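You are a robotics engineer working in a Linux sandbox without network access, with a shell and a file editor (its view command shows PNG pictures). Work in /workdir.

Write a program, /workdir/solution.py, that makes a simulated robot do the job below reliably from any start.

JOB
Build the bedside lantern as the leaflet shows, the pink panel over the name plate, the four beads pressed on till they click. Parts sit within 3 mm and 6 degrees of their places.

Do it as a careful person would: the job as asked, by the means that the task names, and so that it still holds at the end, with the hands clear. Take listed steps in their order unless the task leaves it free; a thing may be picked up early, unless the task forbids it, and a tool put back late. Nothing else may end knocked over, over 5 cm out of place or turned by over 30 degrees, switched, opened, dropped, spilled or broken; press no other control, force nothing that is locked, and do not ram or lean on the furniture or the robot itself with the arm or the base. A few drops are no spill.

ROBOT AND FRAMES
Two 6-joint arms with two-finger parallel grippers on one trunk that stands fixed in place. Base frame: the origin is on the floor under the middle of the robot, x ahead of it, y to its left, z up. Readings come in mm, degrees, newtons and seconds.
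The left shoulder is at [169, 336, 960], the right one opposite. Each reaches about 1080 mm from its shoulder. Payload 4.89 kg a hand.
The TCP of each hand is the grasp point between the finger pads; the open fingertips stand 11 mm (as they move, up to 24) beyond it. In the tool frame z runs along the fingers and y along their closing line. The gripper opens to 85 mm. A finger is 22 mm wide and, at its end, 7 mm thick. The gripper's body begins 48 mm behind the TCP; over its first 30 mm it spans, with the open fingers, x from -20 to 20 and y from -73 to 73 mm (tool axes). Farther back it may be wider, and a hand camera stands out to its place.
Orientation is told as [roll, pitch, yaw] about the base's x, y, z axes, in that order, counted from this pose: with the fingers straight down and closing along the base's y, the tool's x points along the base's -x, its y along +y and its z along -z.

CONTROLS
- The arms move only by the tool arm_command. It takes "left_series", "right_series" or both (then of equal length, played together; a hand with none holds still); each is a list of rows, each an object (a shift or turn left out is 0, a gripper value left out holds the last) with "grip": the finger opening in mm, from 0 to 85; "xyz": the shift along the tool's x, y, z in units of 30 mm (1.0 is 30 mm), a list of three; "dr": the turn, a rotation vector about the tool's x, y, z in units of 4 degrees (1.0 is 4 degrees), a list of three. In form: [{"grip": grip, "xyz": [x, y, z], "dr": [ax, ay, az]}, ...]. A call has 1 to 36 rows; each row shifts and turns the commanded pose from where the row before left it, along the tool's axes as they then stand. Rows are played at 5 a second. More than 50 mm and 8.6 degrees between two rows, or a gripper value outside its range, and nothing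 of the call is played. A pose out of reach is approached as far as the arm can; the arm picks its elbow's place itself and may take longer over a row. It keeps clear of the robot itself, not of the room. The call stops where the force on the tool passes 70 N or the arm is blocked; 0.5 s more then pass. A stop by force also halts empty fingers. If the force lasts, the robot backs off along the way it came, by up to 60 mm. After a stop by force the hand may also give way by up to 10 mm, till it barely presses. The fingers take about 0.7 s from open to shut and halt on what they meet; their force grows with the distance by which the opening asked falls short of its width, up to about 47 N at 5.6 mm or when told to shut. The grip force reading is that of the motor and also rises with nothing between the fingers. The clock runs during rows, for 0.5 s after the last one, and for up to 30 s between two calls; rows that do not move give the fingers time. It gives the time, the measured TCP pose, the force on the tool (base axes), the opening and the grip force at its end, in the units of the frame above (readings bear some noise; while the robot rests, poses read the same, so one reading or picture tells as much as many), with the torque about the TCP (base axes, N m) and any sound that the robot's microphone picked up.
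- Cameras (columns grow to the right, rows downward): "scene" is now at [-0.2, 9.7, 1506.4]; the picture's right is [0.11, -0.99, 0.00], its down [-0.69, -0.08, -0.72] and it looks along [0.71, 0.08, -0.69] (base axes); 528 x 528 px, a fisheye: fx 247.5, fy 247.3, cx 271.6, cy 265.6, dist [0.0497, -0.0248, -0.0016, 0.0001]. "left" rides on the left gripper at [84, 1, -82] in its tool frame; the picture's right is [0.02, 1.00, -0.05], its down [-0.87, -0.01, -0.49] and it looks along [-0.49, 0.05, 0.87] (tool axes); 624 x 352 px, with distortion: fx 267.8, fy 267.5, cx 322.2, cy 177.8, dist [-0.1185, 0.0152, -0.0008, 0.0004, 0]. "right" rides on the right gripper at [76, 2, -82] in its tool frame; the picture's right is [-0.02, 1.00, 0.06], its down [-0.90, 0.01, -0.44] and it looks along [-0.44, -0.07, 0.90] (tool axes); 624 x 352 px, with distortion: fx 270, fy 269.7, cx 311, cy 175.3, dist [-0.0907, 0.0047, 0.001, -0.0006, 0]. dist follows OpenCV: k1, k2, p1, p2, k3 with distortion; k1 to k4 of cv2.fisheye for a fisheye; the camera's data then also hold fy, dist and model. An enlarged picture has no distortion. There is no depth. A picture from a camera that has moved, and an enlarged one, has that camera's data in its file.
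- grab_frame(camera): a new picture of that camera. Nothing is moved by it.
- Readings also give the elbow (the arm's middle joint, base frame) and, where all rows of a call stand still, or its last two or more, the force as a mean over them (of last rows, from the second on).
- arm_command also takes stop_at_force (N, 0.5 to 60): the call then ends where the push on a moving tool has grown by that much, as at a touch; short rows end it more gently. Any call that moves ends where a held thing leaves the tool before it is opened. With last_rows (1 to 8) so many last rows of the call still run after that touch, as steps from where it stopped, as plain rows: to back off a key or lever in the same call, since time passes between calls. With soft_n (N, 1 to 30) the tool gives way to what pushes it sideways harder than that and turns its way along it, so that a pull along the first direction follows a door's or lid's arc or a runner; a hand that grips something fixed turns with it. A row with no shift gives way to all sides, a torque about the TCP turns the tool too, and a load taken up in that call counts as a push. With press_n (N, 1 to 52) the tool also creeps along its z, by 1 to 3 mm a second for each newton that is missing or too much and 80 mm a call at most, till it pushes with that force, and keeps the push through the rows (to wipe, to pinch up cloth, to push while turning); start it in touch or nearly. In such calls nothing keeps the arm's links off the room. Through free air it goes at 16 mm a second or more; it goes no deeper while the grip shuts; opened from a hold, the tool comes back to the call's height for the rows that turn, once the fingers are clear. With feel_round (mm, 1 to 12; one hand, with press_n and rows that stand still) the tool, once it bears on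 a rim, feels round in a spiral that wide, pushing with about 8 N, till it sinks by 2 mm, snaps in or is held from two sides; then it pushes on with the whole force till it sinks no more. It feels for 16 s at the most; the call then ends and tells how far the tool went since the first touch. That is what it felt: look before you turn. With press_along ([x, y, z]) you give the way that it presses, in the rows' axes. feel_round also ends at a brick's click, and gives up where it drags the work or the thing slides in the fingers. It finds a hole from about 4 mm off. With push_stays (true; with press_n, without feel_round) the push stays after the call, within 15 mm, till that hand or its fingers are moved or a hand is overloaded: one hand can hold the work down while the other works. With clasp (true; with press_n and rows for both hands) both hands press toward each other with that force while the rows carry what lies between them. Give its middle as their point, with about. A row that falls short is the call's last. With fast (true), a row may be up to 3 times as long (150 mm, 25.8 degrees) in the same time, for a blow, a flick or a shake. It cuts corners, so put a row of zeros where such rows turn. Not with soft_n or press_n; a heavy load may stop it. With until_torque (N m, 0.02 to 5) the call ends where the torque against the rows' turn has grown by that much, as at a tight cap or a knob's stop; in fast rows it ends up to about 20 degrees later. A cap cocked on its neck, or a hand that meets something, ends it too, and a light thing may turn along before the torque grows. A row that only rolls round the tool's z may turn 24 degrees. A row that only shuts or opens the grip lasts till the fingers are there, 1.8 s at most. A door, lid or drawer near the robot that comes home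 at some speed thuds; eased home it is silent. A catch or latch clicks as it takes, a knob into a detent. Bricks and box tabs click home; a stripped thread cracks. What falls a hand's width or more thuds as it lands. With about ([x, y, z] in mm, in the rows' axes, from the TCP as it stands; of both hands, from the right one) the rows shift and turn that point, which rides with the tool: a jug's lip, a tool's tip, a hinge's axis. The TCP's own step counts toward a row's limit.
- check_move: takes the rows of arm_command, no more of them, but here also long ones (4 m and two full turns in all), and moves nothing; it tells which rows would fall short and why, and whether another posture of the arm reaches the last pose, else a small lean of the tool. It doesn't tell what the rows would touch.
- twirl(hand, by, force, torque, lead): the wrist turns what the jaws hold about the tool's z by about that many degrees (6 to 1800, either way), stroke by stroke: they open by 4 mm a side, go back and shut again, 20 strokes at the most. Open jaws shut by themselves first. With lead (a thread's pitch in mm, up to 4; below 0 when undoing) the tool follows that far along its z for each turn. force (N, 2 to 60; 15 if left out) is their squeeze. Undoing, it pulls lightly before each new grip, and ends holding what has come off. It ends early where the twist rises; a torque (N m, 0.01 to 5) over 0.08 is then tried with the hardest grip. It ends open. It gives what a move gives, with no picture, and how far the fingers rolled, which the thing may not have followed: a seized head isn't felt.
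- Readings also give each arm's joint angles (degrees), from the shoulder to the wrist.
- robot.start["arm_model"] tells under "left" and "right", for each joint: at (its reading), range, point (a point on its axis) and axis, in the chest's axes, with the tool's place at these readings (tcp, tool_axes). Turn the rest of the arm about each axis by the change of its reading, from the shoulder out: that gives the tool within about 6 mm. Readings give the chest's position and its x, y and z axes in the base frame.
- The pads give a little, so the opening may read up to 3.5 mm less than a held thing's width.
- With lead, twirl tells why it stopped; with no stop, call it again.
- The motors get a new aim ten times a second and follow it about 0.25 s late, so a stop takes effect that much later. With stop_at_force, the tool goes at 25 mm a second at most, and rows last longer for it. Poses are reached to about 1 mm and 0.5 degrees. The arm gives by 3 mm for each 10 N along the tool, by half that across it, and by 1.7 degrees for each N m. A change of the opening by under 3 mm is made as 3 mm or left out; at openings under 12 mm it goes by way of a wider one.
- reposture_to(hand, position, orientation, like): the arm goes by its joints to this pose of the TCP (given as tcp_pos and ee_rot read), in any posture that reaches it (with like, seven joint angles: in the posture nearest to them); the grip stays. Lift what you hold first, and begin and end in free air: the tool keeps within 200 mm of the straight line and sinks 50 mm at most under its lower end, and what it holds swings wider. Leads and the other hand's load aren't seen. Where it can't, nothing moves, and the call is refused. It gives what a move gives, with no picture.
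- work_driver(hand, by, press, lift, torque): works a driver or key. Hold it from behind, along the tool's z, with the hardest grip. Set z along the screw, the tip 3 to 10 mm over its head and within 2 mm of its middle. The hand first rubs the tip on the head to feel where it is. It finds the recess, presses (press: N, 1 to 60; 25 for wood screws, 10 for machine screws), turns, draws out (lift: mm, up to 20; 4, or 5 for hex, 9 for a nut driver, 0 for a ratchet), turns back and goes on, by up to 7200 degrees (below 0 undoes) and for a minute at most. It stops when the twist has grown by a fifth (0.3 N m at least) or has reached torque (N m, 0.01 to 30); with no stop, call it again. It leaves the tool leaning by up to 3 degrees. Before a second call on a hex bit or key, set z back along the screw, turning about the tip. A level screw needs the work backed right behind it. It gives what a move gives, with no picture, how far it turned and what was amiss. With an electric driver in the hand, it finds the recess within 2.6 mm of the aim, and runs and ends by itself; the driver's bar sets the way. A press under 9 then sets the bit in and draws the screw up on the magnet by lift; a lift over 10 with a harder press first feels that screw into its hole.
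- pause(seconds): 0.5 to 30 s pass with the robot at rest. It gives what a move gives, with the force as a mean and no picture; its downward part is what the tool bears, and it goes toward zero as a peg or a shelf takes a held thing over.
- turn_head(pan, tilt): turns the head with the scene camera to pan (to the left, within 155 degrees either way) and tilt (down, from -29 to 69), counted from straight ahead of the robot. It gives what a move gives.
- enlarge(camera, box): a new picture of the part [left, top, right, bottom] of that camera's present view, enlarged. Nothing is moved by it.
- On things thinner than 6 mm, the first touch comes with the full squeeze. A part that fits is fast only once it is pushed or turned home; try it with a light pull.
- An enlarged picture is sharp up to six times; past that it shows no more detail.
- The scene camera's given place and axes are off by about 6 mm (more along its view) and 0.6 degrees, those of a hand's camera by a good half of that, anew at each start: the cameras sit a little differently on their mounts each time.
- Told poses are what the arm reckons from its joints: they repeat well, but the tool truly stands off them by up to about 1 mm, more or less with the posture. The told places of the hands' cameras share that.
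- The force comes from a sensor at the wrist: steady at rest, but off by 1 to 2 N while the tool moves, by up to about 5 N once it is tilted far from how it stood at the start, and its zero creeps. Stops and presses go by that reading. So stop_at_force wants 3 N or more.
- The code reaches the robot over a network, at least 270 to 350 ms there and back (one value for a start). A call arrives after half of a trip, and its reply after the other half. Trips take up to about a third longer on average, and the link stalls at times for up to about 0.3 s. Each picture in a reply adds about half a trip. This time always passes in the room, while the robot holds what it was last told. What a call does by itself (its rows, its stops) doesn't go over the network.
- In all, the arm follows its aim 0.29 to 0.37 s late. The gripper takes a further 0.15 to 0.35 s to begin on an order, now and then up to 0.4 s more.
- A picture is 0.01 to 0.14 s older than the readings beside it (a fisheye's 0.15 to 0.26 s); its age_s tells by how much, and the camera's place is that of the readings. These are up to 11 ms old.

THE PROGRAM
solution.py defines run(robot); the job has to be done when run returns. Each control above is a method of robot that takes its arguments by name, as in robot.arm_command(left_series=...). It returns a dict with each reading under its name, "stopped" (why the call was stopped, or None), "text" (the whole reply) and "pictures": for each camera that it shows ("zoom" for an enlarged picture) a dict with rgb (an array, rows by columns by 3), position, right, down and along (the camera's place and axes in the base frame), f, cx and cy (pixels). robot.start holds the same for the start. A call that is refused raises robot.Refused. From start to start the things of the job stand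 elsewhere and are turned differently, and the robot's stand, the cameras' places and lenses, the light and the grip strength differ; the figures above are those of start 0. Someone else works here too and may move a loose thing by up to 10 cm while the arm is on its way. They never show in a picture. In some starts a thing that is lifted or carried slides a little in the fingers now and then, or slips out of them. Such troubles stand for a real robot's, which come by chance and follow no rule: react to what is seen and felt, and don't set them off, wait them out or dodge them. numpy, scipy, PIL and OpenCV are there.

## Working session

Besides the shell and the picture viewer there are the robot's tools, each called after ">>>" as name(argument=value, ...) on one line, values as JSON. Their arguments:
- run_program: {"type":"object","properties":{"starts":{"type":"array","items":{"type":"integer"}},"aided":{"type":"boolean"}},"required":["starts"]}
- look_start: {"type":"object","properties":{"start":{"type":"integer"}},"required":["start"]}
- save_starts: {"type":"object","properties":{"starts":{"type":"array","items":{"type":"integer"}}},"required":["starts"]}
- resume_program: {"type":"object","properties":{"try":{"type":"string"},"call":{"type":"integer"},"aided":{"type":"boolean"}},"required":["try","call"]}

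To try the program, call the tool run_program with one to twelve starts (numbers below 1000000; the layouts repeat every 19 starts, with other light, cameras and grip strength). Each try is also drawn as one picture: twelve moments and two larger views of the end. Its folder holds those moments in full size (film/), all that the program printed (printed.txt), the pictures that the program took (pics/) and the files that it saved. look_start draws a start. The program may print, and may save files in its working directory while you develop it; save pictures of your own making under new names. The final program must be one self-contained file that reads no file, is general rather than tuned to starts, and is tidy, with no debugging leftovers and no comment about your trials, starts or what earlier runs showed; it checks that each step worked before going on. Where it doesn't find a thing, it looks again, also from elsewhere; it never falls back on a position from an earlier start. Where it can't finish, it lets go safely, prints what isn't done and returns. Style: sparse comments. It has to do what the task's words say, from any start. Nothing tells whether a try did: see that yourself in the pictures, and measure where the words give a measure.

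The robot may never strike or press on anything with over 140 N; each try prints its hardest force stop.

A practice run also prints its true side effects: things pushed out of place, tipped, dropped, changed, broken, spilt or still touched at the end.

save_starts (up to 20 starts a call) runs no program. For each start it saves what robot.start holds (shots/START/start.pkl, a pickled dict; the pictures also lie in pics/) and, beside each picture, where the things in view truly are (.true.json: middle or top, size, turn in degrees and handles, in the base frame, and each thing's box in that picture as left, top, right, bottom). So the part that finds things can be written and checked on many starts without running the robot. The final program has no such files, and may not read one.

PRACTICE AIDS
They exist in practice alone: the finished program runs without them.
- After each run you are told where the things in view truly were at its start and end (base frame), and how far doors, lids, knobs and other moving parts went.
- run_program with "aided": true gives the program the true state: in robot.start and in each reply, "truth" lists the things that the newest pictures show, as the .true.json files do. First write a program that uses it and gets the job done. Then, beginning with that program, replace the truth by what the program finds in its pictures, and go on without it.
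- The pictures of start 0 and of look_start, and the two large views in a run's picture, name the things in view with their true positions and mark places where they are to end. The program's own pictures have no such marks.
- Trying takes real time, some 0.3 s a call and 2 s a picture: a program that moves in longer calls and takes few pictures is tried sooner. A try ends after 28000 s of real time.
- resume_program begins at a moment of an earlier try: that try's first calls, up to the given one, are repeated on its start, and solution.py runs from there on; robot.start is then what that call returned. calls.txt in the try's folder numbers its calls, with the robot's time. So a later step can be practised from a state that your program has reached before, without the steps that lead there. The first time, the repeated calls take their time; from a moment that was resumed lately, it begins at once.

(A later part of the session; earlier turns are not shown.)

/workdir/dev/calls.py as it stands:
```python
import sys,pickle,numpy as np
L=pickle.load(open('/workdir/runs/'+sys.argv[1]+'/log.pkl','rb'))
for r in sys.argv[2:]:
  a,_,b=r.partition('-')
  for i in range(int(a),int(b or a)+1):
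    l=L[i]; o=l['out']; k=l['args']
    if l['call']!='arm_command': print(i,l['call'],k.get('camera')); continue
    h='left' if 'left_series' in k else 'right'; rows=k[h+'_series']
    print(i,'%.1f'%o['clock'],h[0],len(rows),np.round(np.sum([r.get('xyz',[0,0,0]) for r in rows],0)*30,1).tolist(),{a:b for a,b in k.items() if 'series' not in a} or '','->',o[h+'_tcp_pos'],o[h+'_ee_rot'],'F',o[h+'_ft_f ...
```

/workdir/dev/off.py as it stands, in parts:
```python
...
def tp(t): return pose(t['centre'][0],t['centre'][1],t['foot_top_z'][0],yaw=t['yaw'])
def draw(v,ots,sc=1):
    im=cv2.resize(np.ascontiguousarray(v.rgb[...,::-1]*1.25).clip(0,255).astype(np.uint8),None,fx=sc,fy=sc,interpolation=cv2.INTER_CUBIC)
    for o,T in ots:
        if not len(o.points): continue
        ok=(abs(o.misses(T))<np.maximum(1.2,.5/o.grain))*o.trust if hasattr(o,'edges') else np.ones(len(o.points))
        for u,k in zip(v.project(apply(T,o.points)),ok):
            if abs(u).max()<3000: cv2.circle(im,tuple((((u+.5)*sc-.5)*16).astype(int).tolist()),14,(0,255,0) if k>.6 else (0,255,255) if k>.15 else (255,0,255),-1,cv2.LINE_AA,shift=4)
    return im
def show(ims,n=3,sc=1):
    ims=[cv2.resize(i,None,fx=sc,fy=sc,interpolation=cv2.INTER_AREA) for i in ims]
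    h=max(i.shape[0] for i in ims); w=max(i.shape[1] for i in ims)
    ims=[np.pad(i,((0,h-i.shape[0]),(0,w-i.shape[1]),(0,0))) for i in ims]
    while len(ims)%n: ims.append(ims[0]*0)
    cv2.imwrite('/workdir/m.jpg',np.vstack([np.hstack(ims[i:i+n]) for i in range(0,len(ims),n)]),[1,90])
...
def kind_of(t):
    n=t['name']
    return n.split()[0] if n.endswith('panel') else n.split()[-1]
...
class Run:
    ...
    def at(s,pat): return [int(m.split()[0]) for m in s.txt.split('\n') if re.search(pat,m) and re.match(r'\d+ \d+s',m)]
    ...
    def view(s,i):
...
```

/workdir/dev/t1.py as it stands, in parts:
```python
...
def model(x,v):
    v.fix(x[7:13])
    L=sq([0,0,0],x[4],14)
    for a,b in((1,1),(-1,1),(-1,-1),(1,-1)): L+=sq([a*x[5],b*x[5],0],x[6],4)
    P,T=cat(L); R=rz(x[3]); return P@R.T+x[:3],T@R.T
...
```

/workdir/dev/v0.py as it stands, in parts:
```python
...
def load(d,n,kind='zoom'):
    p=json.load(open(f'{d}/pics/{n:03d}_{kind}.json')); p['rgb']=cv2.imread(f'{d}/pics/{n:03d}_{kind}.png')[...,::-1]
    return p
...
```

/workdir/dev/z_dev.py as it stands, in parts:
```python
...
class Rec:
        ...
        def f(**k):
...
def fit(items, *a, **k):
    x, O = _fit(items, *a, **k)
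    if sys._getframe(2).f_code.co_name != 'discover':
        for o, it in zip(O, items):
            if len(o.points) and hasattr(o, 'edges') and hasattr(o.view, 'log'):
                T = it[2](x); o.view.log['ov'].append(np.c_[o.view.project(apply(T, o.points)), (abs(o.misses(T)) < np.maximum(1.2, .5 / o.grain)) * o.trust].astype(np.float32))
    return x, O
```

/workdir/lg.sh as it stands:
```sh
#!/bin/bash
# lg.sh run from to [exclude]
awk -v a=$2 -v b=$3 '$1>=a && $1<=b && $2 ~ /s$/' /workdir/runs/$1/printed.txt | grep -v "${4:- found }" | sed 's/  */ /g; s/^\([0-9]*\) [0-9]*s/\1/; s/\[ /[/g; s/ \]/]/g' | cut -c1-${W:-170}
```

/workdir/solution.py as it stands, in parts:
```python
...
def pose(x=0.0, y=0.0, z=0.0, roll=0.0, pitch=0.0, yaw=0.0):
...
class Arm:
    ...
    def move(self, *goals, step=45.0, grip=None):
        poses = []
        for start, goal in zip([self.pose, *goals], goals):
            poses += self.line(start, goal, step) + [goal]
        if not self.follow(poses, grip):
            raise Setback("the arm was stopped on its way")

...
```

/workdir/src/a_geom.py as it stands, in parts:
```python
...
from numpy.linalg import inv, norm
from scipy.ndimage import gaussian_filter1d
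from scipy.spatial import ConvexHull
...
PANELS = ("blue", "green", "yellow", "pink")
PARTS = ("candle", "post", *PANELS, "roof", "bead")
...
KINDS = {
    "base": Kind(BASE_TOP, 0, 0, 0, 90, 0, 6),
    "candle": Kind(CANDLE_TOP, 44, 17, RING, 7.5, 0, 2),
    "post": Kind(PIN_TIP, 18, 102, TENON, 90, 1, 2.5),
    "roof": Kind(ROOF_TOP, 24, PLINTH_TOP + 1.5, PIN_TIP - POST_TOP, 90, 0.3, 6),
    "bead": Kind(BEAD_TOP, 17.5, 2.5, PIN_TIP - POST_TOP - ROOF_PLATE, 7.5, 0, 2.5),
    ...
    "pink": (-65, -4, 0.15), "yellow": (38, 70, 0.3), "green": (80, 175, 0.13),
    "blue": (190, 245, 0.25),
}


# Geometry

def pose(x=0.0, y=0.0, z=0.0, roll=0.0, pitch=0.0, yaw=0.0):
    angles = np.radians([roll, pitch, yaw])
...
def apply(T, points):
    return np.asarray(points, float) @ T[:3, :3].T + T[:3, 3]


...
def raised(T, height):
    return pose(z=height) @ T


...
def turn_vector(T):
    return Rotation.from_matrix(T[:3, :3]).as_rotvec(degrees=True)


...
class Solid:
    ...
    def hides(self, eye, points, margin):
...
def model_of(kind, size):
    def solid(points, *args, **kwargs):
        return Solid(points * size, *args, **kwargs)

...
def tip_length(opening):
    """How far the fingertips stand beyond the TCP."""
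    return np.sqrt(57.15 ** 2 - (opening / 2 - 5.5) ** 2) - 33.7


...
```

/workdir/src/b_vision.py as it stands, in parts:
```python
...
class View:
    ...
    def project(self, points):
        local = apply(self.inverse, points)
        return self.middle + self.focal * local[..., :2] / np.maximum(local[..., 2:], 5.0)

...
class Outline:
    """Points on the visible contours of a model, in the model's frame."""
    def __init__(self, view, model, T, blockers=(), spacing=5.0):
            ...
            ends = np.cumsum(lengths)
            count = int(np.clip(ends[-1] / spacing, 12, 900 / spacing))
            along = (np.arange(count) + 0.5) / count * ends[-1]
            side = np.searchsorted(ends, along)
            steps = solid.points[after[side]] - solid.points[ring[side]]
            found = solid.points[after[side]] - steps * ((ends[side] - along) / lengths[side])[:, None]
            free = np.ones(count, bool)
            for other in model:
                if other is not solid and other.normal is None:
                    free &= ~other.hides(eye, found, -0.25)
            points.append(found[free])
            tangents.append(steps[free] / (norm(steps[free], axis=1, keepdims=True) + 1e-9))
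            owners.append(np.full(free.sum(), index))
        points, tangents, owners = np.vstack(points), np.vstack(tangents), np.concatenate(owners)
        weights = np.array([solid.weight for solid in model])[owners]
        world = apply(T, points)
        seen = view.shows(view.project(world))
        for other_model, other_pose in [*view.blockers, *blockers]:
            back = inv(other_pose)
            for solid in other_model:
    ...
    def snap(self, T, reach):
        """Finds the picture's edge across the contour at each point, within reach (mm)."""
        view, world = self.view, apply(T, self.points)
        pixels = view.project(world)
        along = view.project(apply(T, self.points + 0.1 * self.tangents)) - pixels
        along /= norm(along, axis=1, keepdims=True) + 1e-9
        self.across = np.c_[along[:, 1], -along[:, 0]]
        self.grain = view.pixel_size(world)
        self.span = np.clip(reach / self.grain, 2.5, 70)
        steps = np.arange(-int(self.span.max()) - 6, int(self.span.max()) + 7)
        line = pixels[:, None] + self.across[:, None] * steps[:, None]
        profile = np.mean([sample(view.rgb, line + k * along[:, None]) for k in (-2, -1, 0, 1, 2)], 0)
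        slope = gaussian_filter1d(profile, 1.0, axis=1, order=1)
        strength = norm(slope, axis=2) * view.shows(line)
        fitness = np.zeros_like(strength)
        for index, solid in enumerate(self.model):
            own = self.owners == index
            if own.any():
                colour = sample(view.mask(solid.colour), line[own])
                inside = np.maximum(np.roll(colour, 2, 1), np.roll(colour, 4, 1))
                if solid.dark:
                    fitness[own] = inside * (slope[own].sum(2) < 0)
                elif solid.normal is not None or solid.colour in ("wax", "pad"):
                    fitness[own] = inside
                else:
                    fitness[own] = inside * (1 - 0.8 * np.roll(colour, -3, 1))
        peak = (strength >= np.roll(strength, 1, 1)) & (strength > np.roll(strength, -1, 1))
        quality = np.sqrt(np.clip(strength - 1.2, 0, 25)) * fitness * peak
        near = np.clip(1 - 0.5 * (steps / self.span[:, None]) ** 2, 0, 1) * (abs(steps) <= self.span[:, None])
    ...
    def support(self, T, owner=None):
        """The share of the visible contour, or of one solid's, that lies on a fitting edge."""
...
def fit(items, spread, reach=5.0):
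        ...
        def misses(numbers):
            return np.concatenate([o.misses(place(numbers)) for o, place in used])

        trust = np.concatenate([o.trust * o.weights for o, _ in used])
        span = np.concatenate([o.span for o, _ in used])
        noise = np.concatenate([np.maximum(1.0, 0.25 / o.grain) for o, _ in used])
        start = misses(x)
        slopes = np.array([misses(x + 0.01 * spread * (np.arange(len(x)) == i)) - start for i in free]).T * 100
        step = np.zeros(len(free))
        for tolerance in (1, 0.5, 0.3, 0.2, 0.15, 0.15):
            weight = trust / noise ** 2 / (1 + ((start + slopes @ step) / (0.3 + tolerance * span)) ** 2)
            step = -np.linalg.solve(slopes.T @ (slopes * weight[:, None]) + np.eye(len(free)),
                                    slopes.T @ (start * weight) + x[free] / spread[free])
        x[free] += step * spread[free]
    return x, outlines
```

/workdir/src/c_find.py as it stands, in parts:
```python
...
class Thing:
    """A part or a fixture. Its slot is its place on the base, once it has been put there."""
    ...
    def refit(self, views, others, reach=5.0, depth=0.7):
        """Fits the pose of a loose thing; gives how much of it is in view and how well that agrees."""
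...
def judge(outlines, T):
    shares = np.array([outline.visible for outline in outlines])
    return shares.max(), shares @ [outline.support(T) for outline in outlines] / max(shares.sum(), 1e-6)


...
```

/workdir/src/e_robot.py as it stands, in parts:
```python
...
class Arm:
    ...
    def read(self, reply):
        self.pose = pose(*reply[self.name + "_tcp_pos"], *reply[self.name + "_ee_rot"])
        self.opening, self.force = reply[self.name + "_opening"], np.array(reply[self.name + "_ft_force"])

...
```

```bash
cd /workdir && cat > dev/m2.py <<'E'
import pickle,numpy as np,glob
np.set_printoptions(linewidth=200,precision=2,suppress=True)
for d in sorted(glob.glob('/workdir/runs/008*'))[:4]:
    L=pickle.load(open(d+'/log.pkl','rb'))
    for h in('left','right'):
        A=np.array([l['out'][h+'_tcp_pos']+l['out'][h+'_ee_rot'] for l in L if l['call']=='arm_command' and h+'_series' in l['args']])
        print(d[-8:],h,len(A),L[0]['out'][h+'_tcp_pos'],L[0]['out'][h+'_ee_rot'])
        for k in range(6):
            ps=np.arange(0.25,2.01,0.002); c=[np.exp(2j*np.pi*A[:,k]/p).mean() for p in ps]; i=np.argmax(np.abs(c))
            print('   %d: p=%.3f %.2f ph %.2f'%(k,ps[i],abs(c[i]),np.angle(c[i])/2/np.pi*ps[i]),end='')
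        print()
E
python3 dev/m2.py
```

```text
8_start1 left 118 [530.2, 289.3, 1001.1] [0.0, 0.0, 0.0]
   0: p=1.756 0.28 ph 0.77   1: p=0.806 0.32 ph 0.05   2: p=0.804 0.28 ph 0.13   3: p=2.008 0.80 ph 0.03   4: p=2.008 0.62 ph -0.05   5: p=1.484 0.49 ph 0.11
8_start1 right 59 [538.9, -152.7, 1088.1] [0.1, 0.0, -0.1]
   0: p=0.502 0.36 ph -0.08   1: p=0.858 0.37 ph -0.32   2: p=1.558 0.38 ph -0.65   3: p=2.008 0.74 ph 0.06   4: p=2.008 0.75 ph 0.06   5: p=1.766 0.69 ph -0.52
_start12 left 97 [690.8, 266.9, 1048.4] [0.1, 0.0, 0.0]
   0: p=1.328 0.36 ph -0.48   1: p=1.286 0.35 ph -0.37   2: p=0.944 0.28 ph 0.00   3: p=1.360 0.68 ph -0.01   4: p=2.008 0.55 ph -0.08   5: p=0.552 0.46 ph 0.26
_start12 right 151 [615.8, -274.9, 1046.2] [0.1, -0.1, 0.0]
   0: p=1.910 0.23 ph -0.67   1: p=1.028 0.28 ph 0.49   2: p=1.468 0.22 ph 0.42   3: p=2.008 0.79 ph 0.00   4: p=1.694 0.38 ph -0.11   5: p=1.838 0.40 ph -0.16
_start13 left 79 [575.3, 211.9, 1097.0] [-0.1, 0.0, 0.1]
   0: p=1.838 0.32 ph -0.68   1: p=1.700 0.43 ph 0.47   2: p=0.342 0.34 ph -0.15   3: p=1.422 0.63 ph 0.08   4: p=2.008 0.51 ph -0.14   5: p=1.914 0.48 ph -0.64
_start13 right 141 [546.4, -289.9, 1037.4] [0.0, 0.0, 0.0]
   0: p=1.744 0.28 ph 0.04   1: p=1.812 0.37 ph 0.60   2: p=1.744 0.26 ph -0.35   3: p=2.008 0.76 ph -0.05   4: p=2.008 0.63 ph 0.05   5: p=1.666 0.58 ph 0.15
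_start14 left 142 [637.7, 295.9, 1058.3] [-0.1, 0.1, -0.1]
   0: p=0.858 0.26 ph -0.05   1: p=0.724 0.29 ph -0.12   2: p=0.828 0.28 ph 0.25   3: p=2.008 0.68 ph -0.04   4: p=2.008 0.57 ph -0.03   5: p=1.664 0.43 ph -0.10
_start14 right 99 [579.5, -220.0, 997.8] [0.0, 0.0, 0.0]
   0: p=1.100 0.32 ph 0.51   1: p=1.830 0.33 ph -0.43   2: p=1.114 0.27 ph -0.50   3: p=1.332 0.66 ph 0.04   4: p=2.008 0.54 ph 0.13   5: p=1.800 0.53 ph 0.72
```

```bash
cd /workdir && cat src/[a-y]_*.py > solution.py && cat >> solution.py <<'E'

def trace(*a,**k): pass
def run(robot):
    import pickle
    a=Arm(robot,'right'); a.move(pose(650,-150,1050,yaw=30)); out=[]
    def go(tag,**row):
        r=robot.arm_command(right_series=[row,{}]); out.append((tag,row,r['right_tcp_pos'],r['right_ee_rot'],r['right_joint angles']))
    go('0')
    for k in range(3):
        for s in (1,-1):
            for i in range(12): go('t%d'%k,xyz=[s*0.25/30*(j==k) for j in range(3)])
    for k in range(3):
        for s in (1,-1):
            for i in range(12): go('r%d'%k,dr=[s*0.125/4*(j==k) for j in range(3)])
    for s in (1,-1):
        for i in range(12): go('d',xyz=[0,0,s*4/30])
    pickle.dump(out,open('steps.pkl','wb'))
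E
```

```text
(no output)
```

>>> run_program(starts=[13], aided=true)

```text
start 13: the program ran to its end; ended at 240 s after 170 calls; force stops 0; side effects: none; picture: runs/009_start13/film.png
truly, at the start (base frame, mm): lantern base middle [701.0, -56.0, 765.0], turned 86.0 degrees; battery candle middle [729.0, -321.0, 786.0], turned -69.0 degrees; corner post middle [520.0, -378.0, 835.0], turned -104.0 degrees; corner post middle [533.0, -324.0, 835.0], turned -104.0 degrees; corner post middle [547.0, -270.0, 835.0], turned -104.0 degrees; corner post middle [561.0, -217.0, 835.0], turned -104.0 degrees; yellow lantern panel middle [676.0, 155.0, 813.0], turned 85.0 degrees; pink lantern panel middle [687.0, 268.0, 813.0], turned 85.0 degrees; green lantern panel middle [636.0, 272.0, 813.0], turned 85.0 degrees; blue lantern panel middle [625.0, 160.0, 813.0], turned 85.0 degrees; lantern roof middle [798.0, 201.0, 768.0], turned 176.0 degrees; roof bead middle [621.0, -333.0, 761.0], turned 132.0 degrees; roof bead middle [725.0, -421.0, 761.0], turned 97.0 degrees; roof bead middle [590.0, -317.0, 761.0], turned -120.0 degrees; roof bead middle [636.0, -407.0, 761.0], turned 76.0 degrees; lantern post tray middle [628.0, -320.0, 760.0], turned 76.0 degrees
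truly, at the end (base frame, mm): lantern base middle [701.0, -56.0, 765.0], turned 86.0 degrees; battery candle middle [729.0, -321.0, 786.0], turned -69.0 degrees; corner post middle [520.0, -378.0, 835.0], turned -104.0 degrees; corner post middle [533.0, -324.0, 835.0], turned -104.0 degrees; corner post middle [547.0, -270.0, 835.0], turned -104.0 degrees; corner post middle [561.0, -217.0, 835.0], turned -104.0 degrees; yellow lantern panel middle [676.0, 155.0, 813.0], turned 85.0 degrees; pink lantern panel middle [687.0, 268.0, 813.0], turned 85.0 degrees; green lantern panel middle [636.0, 272.0, 813.0], turned 85.0 degrees; blue lantern panel middle [625.0, 160.0, 813.0], turned 85.0 degrees; lantern roof middle [798.0, 201.0, 768.0], turned 176.0 degrees; roof bead middle [621.0, -333.0, 761.0], turned 132.0 degrees; roof bead middle [725.0, -421.0, 761.0], turned 97.0 degrees; roof bead middle [590.0, -317.0, 761.0], turned -120.0 degrees; roof bead middle [636.0, -407.0, 761.0], turned 76.0 degrees; lantern post tray middle [628.0, -320.0, 760.0], turned 76.0 degrees
```

```bash
cd /workdir && python3 - <<'E'
exec(open('/workdir/dev/off.py').read())
import matplotlib
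E
python3 - <<'E'
exec(open('/workdir/dev/off.py').read())
S=pickle.load(open('/workdir/runs/009_start13/steps.pkl','rb'))
P0=pose(*S[0][2],*S[0][3]); print(S[0][2:])
import itertools
for tag,g in itertools.groupby(S[1:],lambda s:s[0]):
    g=list(g); A=np.array([np.r_[(inv(P0)@pose(*s[2],*s[3]))[:3,3],turn_vector(inv(P0)@pose(*s[2],*s[3]))] for s in g])
    print(tag)
    for k in range(6):
        if np.ptp(A[:,k])>0.25: print('  ',k,' '.join('%.1f'%v for v in A[:,k]))
E
```

```text
([649.3, -149.4, 1050.0], [-0.1, 0.0, 30.0], [12.8, 20.4, 0.0, 79.4, 99.8, 90.1, -17.3])
t0
   0 0.0 0.0 -0.2 -0.2 -0.2 -0.2 -1.2 -1.4 -1.5 -1.5 -1.5 -1.5 -1.5 -1.5 -1.5 -1.5 -1.5 -1.5 -0.7 -0.8 -0.7 -0.3 -0.3 0.6
   1 -0.0 -0.0 -0.8 -0.8 -0.8 -0.8 -0.2 -0.5 -0.6 -0.6 -0.6 -0.6 -0.6 -0.6 -0.6 -0.6 -0.6 -0.6 -1.2 -1.0 -1.1 -0.1 -0.2 -0.8
   2 -0.0 -0.0 -0.1 -0.1 -0.1 -0.1 -0.1 -0.2 -0.2 -0.2 -0.2 -0.2 -0.2 -0.2 -0.2 -0.2 -0.2 -0.2 -0.2 -0.1 -0.1 0.1 0.1 0.3
t1
   0 0.6 0.6 -0.5 -0.5 0.4 0.4 0.4 0.4 0.4 0.4 0.1 0.1 0.1 0.1 0.1 0.1 0.4 0.4 0.4 0.4 0.4 0.4 -0.2 -0.2
   1 -0.8 -0.8 -0.1 -0.1 0.8 0.8 0.8 0.8 0.8 0.8 1.8 1.8 1.8 1.8 1.8 1.8 0.5 0.5 0.5 0.5 0.5 0.5 -0.5 -0.5
   2 0.3 0.3 -0.0 -0.0 0.0 0.0 0.0 0.0 0.0 0.0 0.1 0.0 0.0 0.0 0.0 0.0 0.1 0.1 0.1 0.1 0.1 0.1 0.1 0.1
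t2
   0 -0.2 -0.2 -0.2 -0.1 -0.2 -0.2 -0.1 -0.2 -0.2 -0.2 -0.2 -0.2 -0.2 -0.2 -0.2 -0.2 -0.2 -0.2 0.0 0.0 0.0 0.0 0.0 -0.0
   1 -0.4 -0.4 -0.5 -0.5 -0.5 -0.5 -0.5 -0.6 -0.5 -0.6 -0.5 -0.5 -0.6 -0.5 -0.6 -0.5 -0.6 -0.5 -0.4 -0.4 -0.4 -0.4 -0.4 -0.2
   2 0.1 0.1 -0.7 -0.7 -0.7 -0.7 -0.7 -1.9 -1.9 -1.9 -1.9 -1.9 -1.9 -1.9 -1.9 -1.9 -1.9 -1.9 -0.8 -0.8 -0.9 -0.8 -0.8 0.1
r0
   2 0.1 0.1 0.1 0.1 0.1 -0.0 -0.0 0.1 0.1 0.1 0.1 0.1 0.1 0.1 0.1 0.1 0.1 0.1 0.1 0.1 0.1 0.1 0.3 0.3
   3 0.0 0.0 0.0 0.0 -0.5 -0.5 -0.5 -0.9 -0.9 -0.9 -1.2 -1.2 -1.2 -1.2 -1.2 -0.9 -0.9 -0.5 -0.5 -0.5 -0.5 -0.5 0.0 0.0
   4 -0.0 -0.0 -0.0 -0.0 -0.1 -0.1 -0.1 0.2 0.2 0.2 -0.2 -0.2 -0.2 -0.2 -0.2 0.2 0.2 -0.1 -0.1 -0.1 -0.1 -0.1 -0.0 -0.0
r1
   0 0.0 0.0 0.2 0.2 0.2 0.3 0.3 0.3 0.3 0.3 0.3 0.3 0.3 0.3 0.3 0.3 0.3 0.1 0.2 0.2 0.3 0.1 0.1 0.1
   2 0.3 0.3 -0.7 -0.7 -0.7 -0.7 -0.7 -0.7 -0.7 -0.7 -0.7 -0.6 -0.7 -0.7 -0.7 -0.7 -0.7 -0.6 -0.7 -0.6 -0.6 -0.6 -0.6 -0.6
   3 0.0 0.0 0.3 0.3 0.3 -0.1 -0.1 0.2 0.2 0.2 0.2 0.2 0.2 0.2 0.2 0.2 0.2 -0.1 -0.1 -0.1 0.3 0.3 0.3 0.0
   4 -0.0 -0.0 0.4 0.4 0.4 0.7 0.7 1.1 1.1 1.1 1.1 1.1 1.1 1.1 1.1 1.1 1.1 0.7 0.7 0.7 0.4 0.4 0.4 -0.0
r2
   5 0.0 0.0 -0.5 -0.5 -0.5 -0.5 -1.0 -1.0 -1.0 -1.0 -1.0 -1.5 -1.5 -1.5 -1.0 -1.0 -1.0 -1.0 -0.5 -0.5 -0.5 -0.5 -0.0 -0.0
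d
   0 -0.1 0.1 -0.3 0.9 0.4 0.7 0.7 0.6 0.7 0.7 0.7 0.8 0.7 0.9 0.6 0.6 0.6 0.5 0.6 0.7 0.7 0.6 0.8 0.7
   1 -0.2 -0.0 0.2 -0.7 -0.7 -0.5 -0.5 -0.7 -0.6 -0.5 -0.5 -0.5 -0.5 -0.4 -0.4 -0.4 -0.5 -0.3 -0.4 -0.5 -0.6 -0.5 -0.4 -0.3
   2 -3.8 -8.1 -11.8 -16.0 -20.2 -24.2 -28.2 -32.2 -36.1 -40.4 -44.3 -48.1 -44.3 -40.1 -36.0 -31.7 -28.0 -23.8 -19.9 -16.0 -12.1 -7.9 -4.1 0.1Traceback (most recent call last):
  File "<stdin>", line 2, in <module>
ModuleNotFoundError: No module named 'matplotlib'
```

```bash
cd /workdir && cat > dev/b2.py <<'E'
exec(open('/workdir/dev/off.py').read())
ims=[]
for d,ii in (('008_start13',(83,100)),('008_start14',(130,)),('008_start16',(142,67)),('008_start12',(82,))):
    R=Run(d)
    for i in ii:
        i=max(j for j in R.files if j<=i)
        v=R.view(i); s=R.size; kind='candle' if i<70 else 'post'; sp=KINDS[kind]
        start=inv(pose(z=sp.tips*s+tip_length(sp.width*s))); pivot=pose(z=-10)
        place=lambda x:v.H@pivot@pose(*x)@inv(pivot)@start
        x,O=fit([(v,model_of(kind,s),place,())],(2,.4,2,.2,2,.2),5)
        print(d,i,x,judge(O,place(x)))
        ims.append(draw(v,[(O[0],place(x))]))
show(ims,2)
E
python3 dev/b2.py
```

```text
008_start13 83 [ 0.72 -0.61  0.97  0.14 -0.22  0.01] (np.float64(0.8852459016393442), np.float64(0.817160165509393))
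008_start13 100 [-0.57 -0.28  1.16  0.38  1.74 -0.04] (np.float64(0.8097826086956522), np.float64(0.763004413376181))
008_start14 130 [ 2.51 -0.19 -0.81  0.53 -0.3  -0.06] (np.float64(0.7894736842105263), np.float64(0.8080389046558627))
008_start16 142 [-1.13 -0.11 -2.82 -0.03  0.67  0.01] (np.float64(0.7964071856287425), np.float64(0.8250310575463494))
008_start16 67 [-1.41 -0.27  0.6   0.02 -2.04 -0.  ] (np.float64(0.8210045662100457), np.float64(0.9126048329078054))
008_start12 81 [ 0.67 -0.36 -0.33  0.    0.45 -0.01] (np.float64(0.7921348314606742), np.float64(0.8127821494085409))
```

View /workdir/m.jpg

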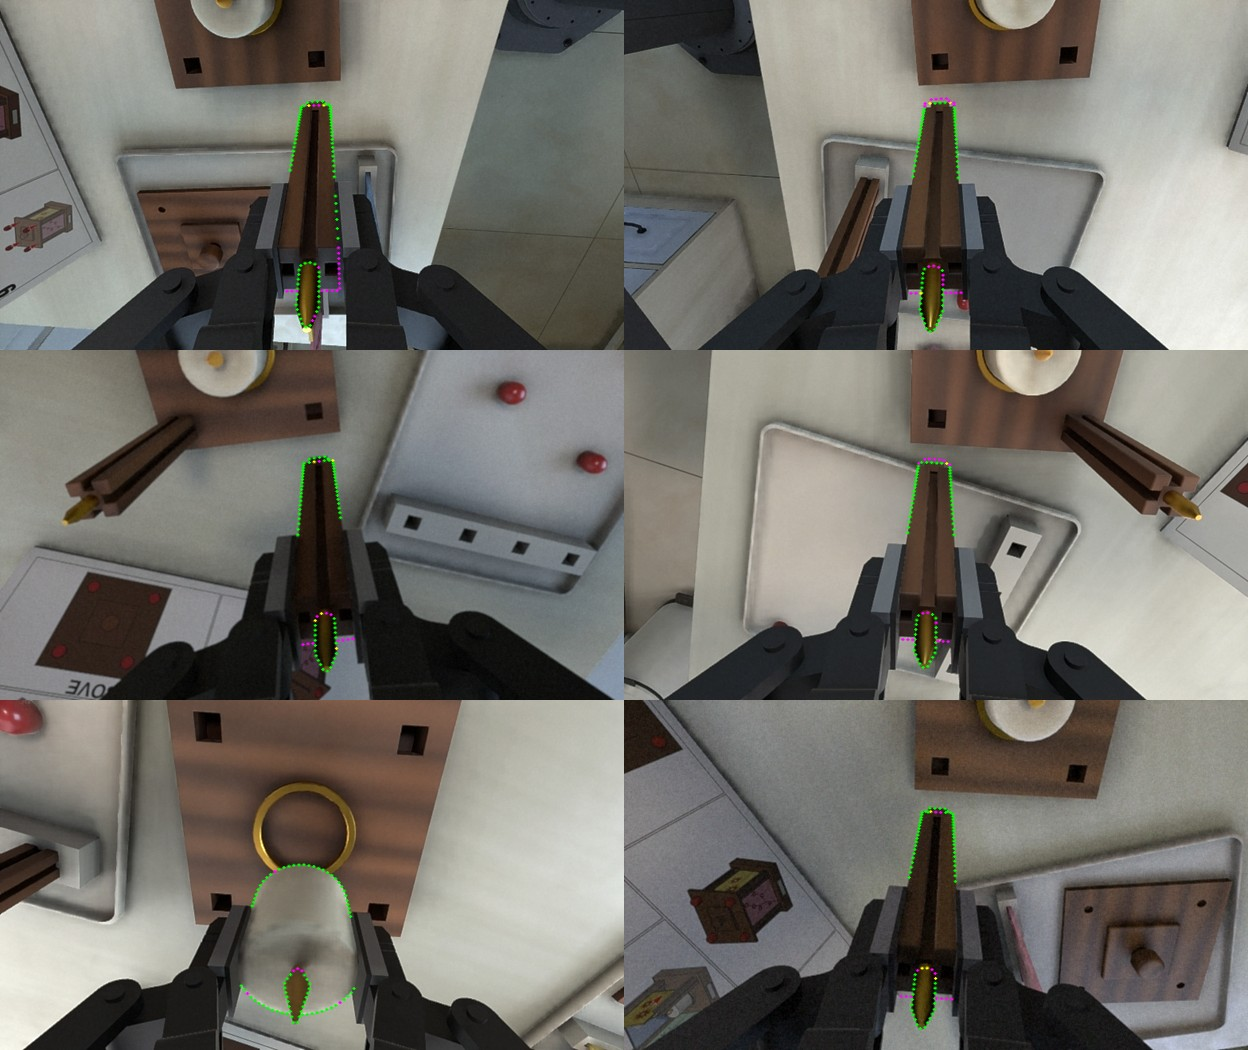

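```bash
cd /workdir && cat > dev/b3.py <<'E'
exec(open('/workdir/dev/off.py').read())
ims=[]
for d,ii in (('008_start13',(83,100)),('008_start16',(142,))):
    R=Run(d)
    for i in ii:
        i=max(j for j in R.files if j<=i)
        v=R.view(i); s=R.size; kind='post'; sp=KINDS[kind]
        start=inv(pose(z=sp.tips*s+tip_length(sp.width*s))); pivot=pose(z=-10)
        place=lambda x:v.H@pivot@pose(*x)@inv(pivot)@start
        x,O=fit([(v,model_of(kind,s),place,())],(2,.4,2,.2,2,.2),5)
        v.rgb=v.rgb*1.5
        im=draw(v,[(O[0],place(x))],5)
        ims.append(np.vstack([im[90*5:135*5,270*5:360*5],im[230*5:335*5,270*5:360*5]]))
show(ims,3)
E
python3 dev/b3.py
```

```text
(no output)
```

View /workdir/m.jpg

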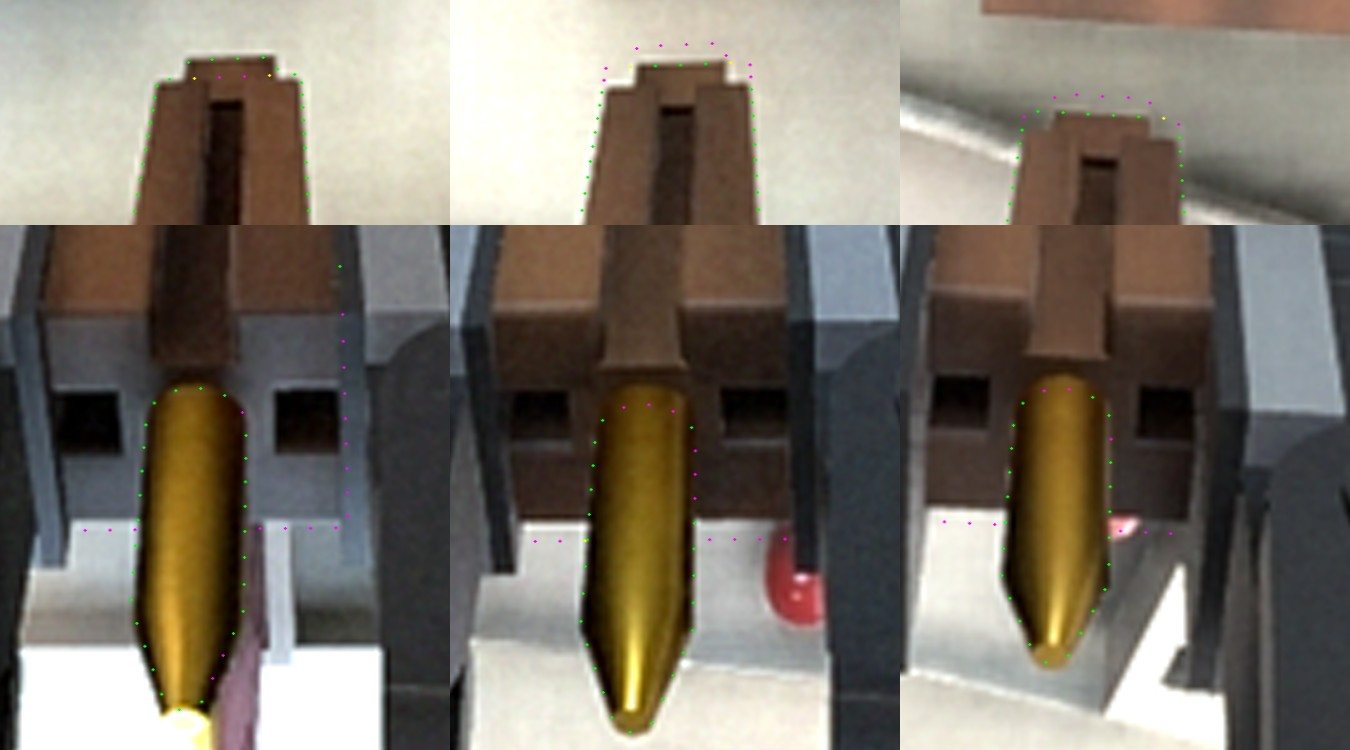

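```bash
cd /workdir && ./lg.sh 008_start12 268 327 'found\|lantern\|mouth' ; python3 dev/calls.py 008_start12 270-271 288-289 305-307 | cut -c1-170; python3 - <<'E'
import pickle,glob,json,numpy as np
for d in ('12','13','14','6'):
    L=pickle.load(open('/workdir/runs/008_start%s/log.pkl'%d,'rb'))
    print(d,[(i,[x for x in l['out']['text'].split('\n') if 'heard' in x],[k for k in l['out'] if 'heard' in k or 'sound' in k]) for i,l in enumerate(L) if 'heard' in l['out'].get('text','')])
S={}
for d in glob.glob('/workdir/shots/*'):
    T=[t for f in glob.glob(d+'/pics/*.true.json') for t in (lambda j: j if isinstance(j,list) else j.get('things',[]))(json.load(open(f))) if 'size' in t]
    b=[t for t in T if 'tray' in t['name']]
    if not b: continue
    s=sum(b[0]['size'][:2])/500
    for n in set(t['name'].split()[-1] for t in T):
        t=[t for t in T if t['name'].split()[-1]==n][0]; S.setdefault(n,[]).append(np.array(t['size'])/s)
for n,v in S.items(): print(n,len(v),np.mean(v,0).round(2),np.std(v,0).round(2))
E
```

```text
270 inserted True short -1.1 [0.5 -0.4 1.5]
271 says ['heard: snap']
271 pressed 0 short -2.3 [-1.1 -2. 33.1]
275 placed [0.05 -0.04 0.] tilt 0.0 | err [-0.28 -0.37 0.7] tilt 0
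275 fetch bead right cost 29 [583.2 -213.29 735.85] yaw 15 lean 0
279 seen [589.13 -215.17 734.05] [0. 0. 0.] 0.59 | err [2.13 -0.17 -1.7] tilt 0
285 held [-0.75 -0.24 1.45 -0.01 0.6 -0.] 0.64/0.28 | err [0.52 0.59 -0.35] tilt 0
288 inserted True short 0.1 [0.3 -0.5 2.6]
289 says ['heard: snap']
289 pressed 0 short -1.2 [-2.2 -1. 36.7]
293 placed [-0.25 0.08 0.] tilt 0.0 | err [0.15 0.07 0.53] tilt 0
293 fetch bead right cost 29 [643.82 -343.05 735.87] yaw 0 lean 0
297 seen [652.8 -342.1 733.8] [0. 0. 0.] 0.57 | err [1.8 -0.1 -1.95] tilt 0
303 held [5.33 -0.26 -3.39 -0. -3. 0.] 0.64/0.48 | err [7.38 2.2 -6.51] tilt 0
306 inserted True short 4.5 [0.3 -0.6 2.]
307 pressed 0 short 3.9 [-2.5 -1.7 49.1]
307 RETRY bead True 3.9
311 held [-0.21 -0.01 -0.15 -0. 0.06 0.] 0.62/0.56 | err [6.43 1.64 -7.74] tilt 1
314 inserted True short 3.9 [0.1 -0.7 1.]
315 pressed 0 short 3.9 [-3.1 -1.6 49.6]
315 RETRY bead True 3.9
319 held [0.16 -0.22 -0.2 -0.01 -0.22 -0.01] 0.63/0.50 | err [6.96 2.33 -7.52] tilt 1
322 inserted True short 3.7 [-0.1 -0.4 2.]
323 pressed 0 short 4.0 [-2.9 -2.3 49.5]
323 RETRY bead True 4.0
324 GAVE UP bead
327 placed [0.34 -0.42 0.] tilt 0.0 | err [14.77 3.58 1.22] tilt 87
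327 fetch bead right cost 70 [680.89 -176.5 736.9] yaw -15 lean 0
270 586.7 r 6 [-0.0, -0.4, 9.9] {'stop_at_force': 5} -> [745.3, 35.3, 907.5] [-0.3, 0.0, 22.0] F [0.5, -0.4, 1.5] op 17.6 stopped in row 6 (
271 589.9 r 11 [0.4, -0.2, 18.9] {'stop_at_force': 52} -> [746.0, 35.7, 906.3] [-0.2, -0.4, 22.0] F [-1.1, -2.0, 33.1] op 17.6 
288 624.8 r 6 [-0.0, -0.1, 9.0] {'stop_at_force': 5} -> [656.4, 73.7, 907.7] [0.2, -0.5, 66.8] F [0.3, -0.5, 2.6] op 18.0 stopped in row 6 (
289 628.2 r 12 [0.6, 0.1, 20.1] {'stop_at_force': 52} -> [656.8, 73.6, 906.4] [-0.3, -0.9, 66.8] F [-2.2, -1.0, 36.7] op 18.0 
305 661.4 r 6 [-0.6, 0.0, 9.8] {'stop_at_force': 5} -> [614.5, -17.8, 917.1] [-0.1, 3.0, 21.6] F [0.0, -0.1, 2.0] op 17.6 
306 662.9 r 6 [-0.4, -0.1, 9.4] {'stop_at_force': 5} -> [614.8, -17.7, 917.2] [-0.1, 3.0, 21.6] F [0.3, -0.6, 2.0] op 17.6 stopped in row 4 (
307 666.7 r 14 [-0.9, -0.1, 24.5] {'stop_at_force': 52} -> [616.3, -16.7, 916.6] [0.1, 1.8, 21.6] F [-2.5, -1.7, 49.1] op 17.6 
12 [(218, ['heard: thud'], ['heard']), (271, ['heard: snap'], ['heard']), (289, ['heard: snap'], ['heard'])]
13 [(310, ['heard: snap'], ['heard'])]
14 [(279, ['heard: snap'], ['heard']), (297, ['heard: snap'], ['heard']), (314, ['heard: snap'], ['heard'])]
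6 [(254, ['heard: snap'], ['heard'])]
post 19 [ 18.06  18.06 150.96] [0.24 0.24 0.34]
tray 19 [229.99 270.01  24.65] [0.2  0.2  0.64]
bead 19 [18.06 18.06 18.41] [0.24 0.24 0.3 ]
roof 19 [137.99 137.99  32.03] [0.34 0.34 0.24]
panel 19 [ 85.56   2.99 112.93] [0.2  0.16 0.31]
candle 19 [44.   44.   65.88] [0.27 0.27 0.25]
base 19 [132.02 132.02  33.96] [0.32 0.32 0.25]
```

```bash
cd /workdir && python3 - <<'E'
import re
p='src/b_vision.py'; s=open(p).read()
s=s.replace("""                if other is not solid and other.normal is None:
                    free &= ~other.hides(eye, found, -0.25)
""","""                if other is not solid and other.normal is None:
                    blends = solid.normal is None and other.colour == solid.colour
                    free &= ~other.hides(eye, found + blends * (found - eye), -0.25)
""")
s=s.replace("""        steps = np.arange(-int(self.span.max()) - 6, int(self.span.max()) + 7)
""","""        sheen = {colour: max(4, int(depth / self.grain.mean())) for colour, depth in SHEEN.items()}
        steps = np.arange(-int(self.span.max()) - max(sheen.values()) - 2, int(self.span.max()) + 7)
""")
s=s.replace("""                inside = np.maximum(np.roll(colour, 2, 1), np.roll(colour, 4, 1))
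""","""                inside = np.max([np.roll(colour, k, 1) for k in range(2, sheen.get(solid.colour, 4) + 1, 2)], 0)
""")
s=s.replace("""        step = np.zeros(len(free))
        for tolerance in (1, 0.5, 0.3, 0.2, 0.15, 0.15):
            weight = trust / noise ** 2 / (1 + ((start + slopes @ step) / (0.3 + tolerance * span)) ** 2)
            step = -np.linalg.solve(slopes.T @ (slopes * weight[:, None]) + np.eye(len(free)),
                                    slopes.T @ (start * weight) + x[free] / spread[free])
        x[free] += step * spread[free]
""","""        slopes = np.c_[slopes, block_diag(*(SWELL / o.grain[:, None] for o, _ in used))]
        step, sofar = np.zeros(slopes.shape[1]), np.pad(x[free] / spread[free], (0, len(used)))
        for tolerance in (1, 0.5, 0.3, 0.2, 0.15, 0.15):
            weight = trust / noise ** 2 / (1 + ((start + slopes @ step) / (0.3 + tolerance * span)) ** 2)
            step = -np.linalg.solve(slopes.T @ (slopes * weight[:, None]) + np.eye(len(step)),
                                    slopes.T @ (start * weight) + sofar)
        x[free] += step[:len(free)] * spread[free]
""")
open(p,'w').write(s)
p='src/a_geom.py'; s=open(p).read()
s=s.replace("from scipy.ndimage","from scipy.linalg import block_diag\nfrom scipy.ndimage")
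s=s.replace("""    "blue": (190, 245, 0.25),
}
""","""    "blue": (190, 245, 0.25),
}

# How far in from the contour a glossy thing's colour may begin, and how far a contour may seem swollen.
SHEEN = {"red": 3.0, "brass": 1.0}
SWELL = 0.2
""")
open(p,'w').write(s)
E
cat > dev/b4.py <<'E'
exec(open('/workdir/dev/off.py').read())
ims=[]; E_=[]
for d in sorted(glob.glob('runs/008*')):
    R=Run(d[5:]); s=R.size; f=R.at('fetch bead'); seen=set()
    for i in [i for i in R.at(' seen ') if i>f[0]]:
        v=R.view(i); t=min([t for t in v.truth if 'bead' in t['name']],key=lambda t:norm(v.H[:2,3]-t['centre'][:2]))
        if tuple(t['centre']) in seen or t['tilt']>5: continue
        seen.add(tuple(t['centre']))
        out=[]
        for dx,dy in((2,1),(-2,-1)):
            th=Thing('bead',s,pose(dx,dy)@tp(t)); r=th.refit([v],[],4,0.5); out.append(np.r_[th.pose[:3,3]-tp(t)[:3,3],r[1]])
        print(d[9:],i,*out)
        o=Outline(v,*th.body); o.snap(th.pose,.6); c=v.project(th.middle).astype(int)
        ims.append(draw(v,[(o,th.pose)])[max(c[1]-110,0):c[1]+110,c[0]-100:c[0]+100])
show(ims[:18],6)
E
python3 dev/b4.py
```

```text
start1 211 [ 0.87  1.22 -0.12  0.72] [ 0.68  1.2  -0.03  0.75]
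start1 215 [ 1.13  0.67 -0.15  0.75] [ 1.1   0.67 -0.11  0.75]
start1 219 [ 1.65  1.22 -0.16  0.77] [ 1.61  1.21 -0.11  0.77]
start12 260 [ 0.36 -0.3  -0.01  0.98] [ 0.36 -0.31  0.02  0.98]
start12 279 [ 0.74 -0.45 -0.01  0.89] [ 0.71 -0.45  0.03  0.89]
start12 297 [ 0.18 -0.02  0.    0.98] [ 0.16 -0.01  0.04  0.98]
start12 331 [ 1.   -1.18 -0.09  0.85] [ 1.   -1.19 -0.06  0.85]
start12 351 [-0.22 -0.76  0.01  0.95] [-0.24 -0.76  0.04  0.95]
start13 245 [-0.05  0.61 -0.01  0.85] [-0.07  0.62  0.02  0.85]
start13 264 [ 0.04  0.38 -0.02  0.95] [0.01 0.39 0.01 0.95]
start13 282 [-0.22  0.22 -0.04  0.87] [-0.24  0.2   0.    0.87]
start13 300 [-0.   -0.18 -0.01  0.94] [-0.03 -0.18  0.03  0.94]
start14 269 [-0.44 -0.86 -0.07  0.98] [-0.46 -0.85 -0.04  0.98]
start14 287 [-0.38 -0.63 -0.08  1.  ] [-0.4  -0.63 -0.05  0.99]
start14 305 [-0.74 -0.78 -0.08  0.97] [-0.77 -0.79 -0.04  0.97]
start14 323 [-0.14 -0.76 -0.09  0.99] [-0.17 -0.76 -0.06  0.99]
start14 346 [-0.41 -0.44 -0.11  0.99] [-0.43 -0.44 -0.07  0.99]
start16 286 [ 0.46 -0.16 -0.02  0.8 ] [ 0.43 -0.16  0.02  0.79]
start16 296 [ 0.27 -1.04 -0.05  0.98] [ 0.27 -1.05 -0.07  0.98]
start16 300 [ 0.3   0.73 -0.01  0.78] [0.28 0.71 0.03 0.77]
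start16 304 [ 0.45 -0.36  0.01  0.89] [ 0.43 -0.36  0.05  0.89]
start16 317 [ 0.4  -0.75 -0.05  0.98] [ 0.39 -0.77 -0.07  0.98]
start16 321 [ 0.38  0.09 -0.    0.9 ] [0.36 0.09 0.03 0.9 ]
start16 329 [ 0.33  0.31 -0.    0.77] [0.31 0.29 0.04 0.77]
start16 333 [ 0.81  0.87 -0.14  0.8 ] [ 0.8   0.83 -0.1   0.8 ]
start16 347 [ 0.14 -0.54 -0.07  1.  ] [ 0.13 -0.54 -0.09  1.  ]
start16 351 [-0.05 -0.67  0.03  0.82] [-0.13 -0.85 -0.03  0.83]
start16 366 [ 0.75 -0.05  0.01  0.7 ] [ 0.73 -0.06  0.06  0.7 ]
start16 370 [ 0.78  0.23 -0.1   0.8 ] [ 0.78  0.22 -0.07  0.81]
start6 244 [ 1.36 -0.35 -0.05  0.9 ] [ 1.33 -0.35 -0.01  0.9 ]
start6 264 [ 0.91 -0.63 -0.04  0.87] [ 0.91 -0.65 -0.01  0.87]
start6 270 [ 0.65 -0.02 -0.07  0.84] [ 0.62 -0.08 -0.02  0.83]
start6 298 [ 0.29  0.24 -0.06  0.97] [ 0.27  0.25 -0.03  0.96]
```

View /workdir/m.jpg

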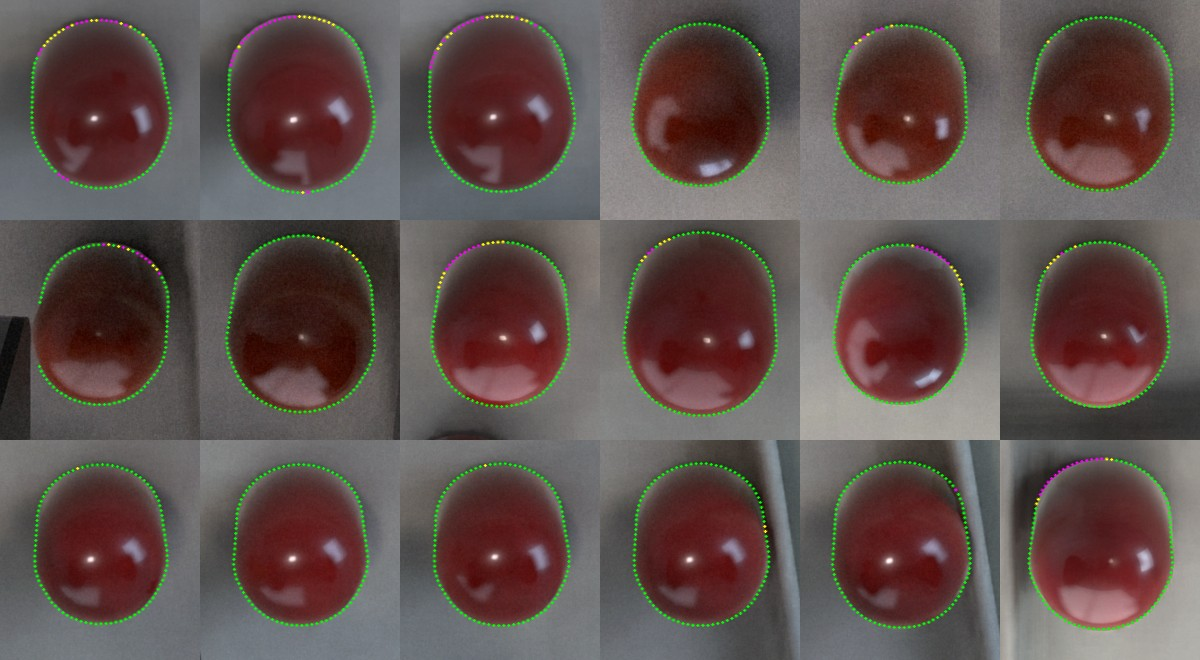

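```bash
cd /workdir && cat > dev/b5.py <<'E'
exec(open('/workdir/dev/off.py').read())
Z={}
for d in sorted(glob.glob('runs/008*')):
    R=Run(d[5:]); s=R.size; lev=float(re.findall(r'adjust .* (\d+\.\d*) *\] \d\.\d{4} ',R.txt)[-1])
    for i in R.at(' placed ')+R.at(' held '):
        v=R.view(i); b=[t for t in v.truth if 'base' in t['name']]
        if not b: continue
        B=tp(b[0]); B[2,3]=lev; dz=lev-b[0]['foot_top_z'][0]
        ths=[Thing(kind_of(t),s,raised(tp(t),dz),np.eye(4)) for t in v.truth if kind_of(t) in PARTS and t['tilt']<3 and norm(B[:2,3]-t['centre'][:2])<130]
        pl=lambda x:B@pose(*x)
        x,O=fit([(v,model_of('base',s),pl,[t.body for t in ths])],(2,2,0,0,0,1.5),3)
        if O[0].visible<.25 or O[0].support(pl(x))<.85: continue
        B=pl(x)
        for th in ths:
            rel=apply(inv(B),th.pose[:3,3])/s; k='panel' if th.kind in PANELS else th.kind
            nom=np.r_[np.round(rel[:2]/48)*48,dict(post=10,panel=28,candle=28,roof=150,bead=156)[k]]
            if norm(rel-nom)>2.5: continue
            T=B@pose(*nom*s,yaw=90*(k=='panel' and nom[0]!=0))
            for j,so in enumerate(th.model[:2]):
                if so.colour is None: continue
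                import copy
                M=[copy.copy(m) for m in th.model if m.normal is None]
                for jj,m in enumerate(M):
                    if jj!=j: m.colour=None
                p2=lambda x:T@pose(*x)
                x,O=fit([(v,M,p2,[t.body for t in ths if t is not th]+[(model_of('rack',s),T@pose(z=10*(k=='post'))) ]*(k in('post','panel')))],(0.01,0.01,3),3)
                if len(O[0].points)>10 and O[0].support(p2(x))>.6: Z.setdefault((k,j),[]).append(x[2]/s)
for k,z in Z.items(): print(k,len(z),np.percentile(z,[25,50,75]))
E
python3 dev/b5.py
```

```text
Traceback (most recent call last):
  File "/workdir/dev/b5.py", line 6, in <module>
    v=R.view(i); b=[t for t in v.truth if 'base' in t['name']]
  File "<string>", line 89, in view
KeyError: 'camera'
```

```bash
cd /workdir && sed -i "s/for i in R.at(' placed ')+R.at(' held '):/for i in [i for i in R.at(' placed ')+R.at(' held ') if i in R.files]:/" dev/b5.py && python3 dev/b5.py
```

```text
('candle', 0) 30 [-0.99  0.37  1.14]
('candle', 1) 52 [0.93 1.91 3.09]
('post', 0) 86 [-0.88 -0.35  0.02]
('post', 1) 72 [-1.46 -1.11 -0.81]
('panel', 0) 35 [-1.08  0.18  0.74]
```

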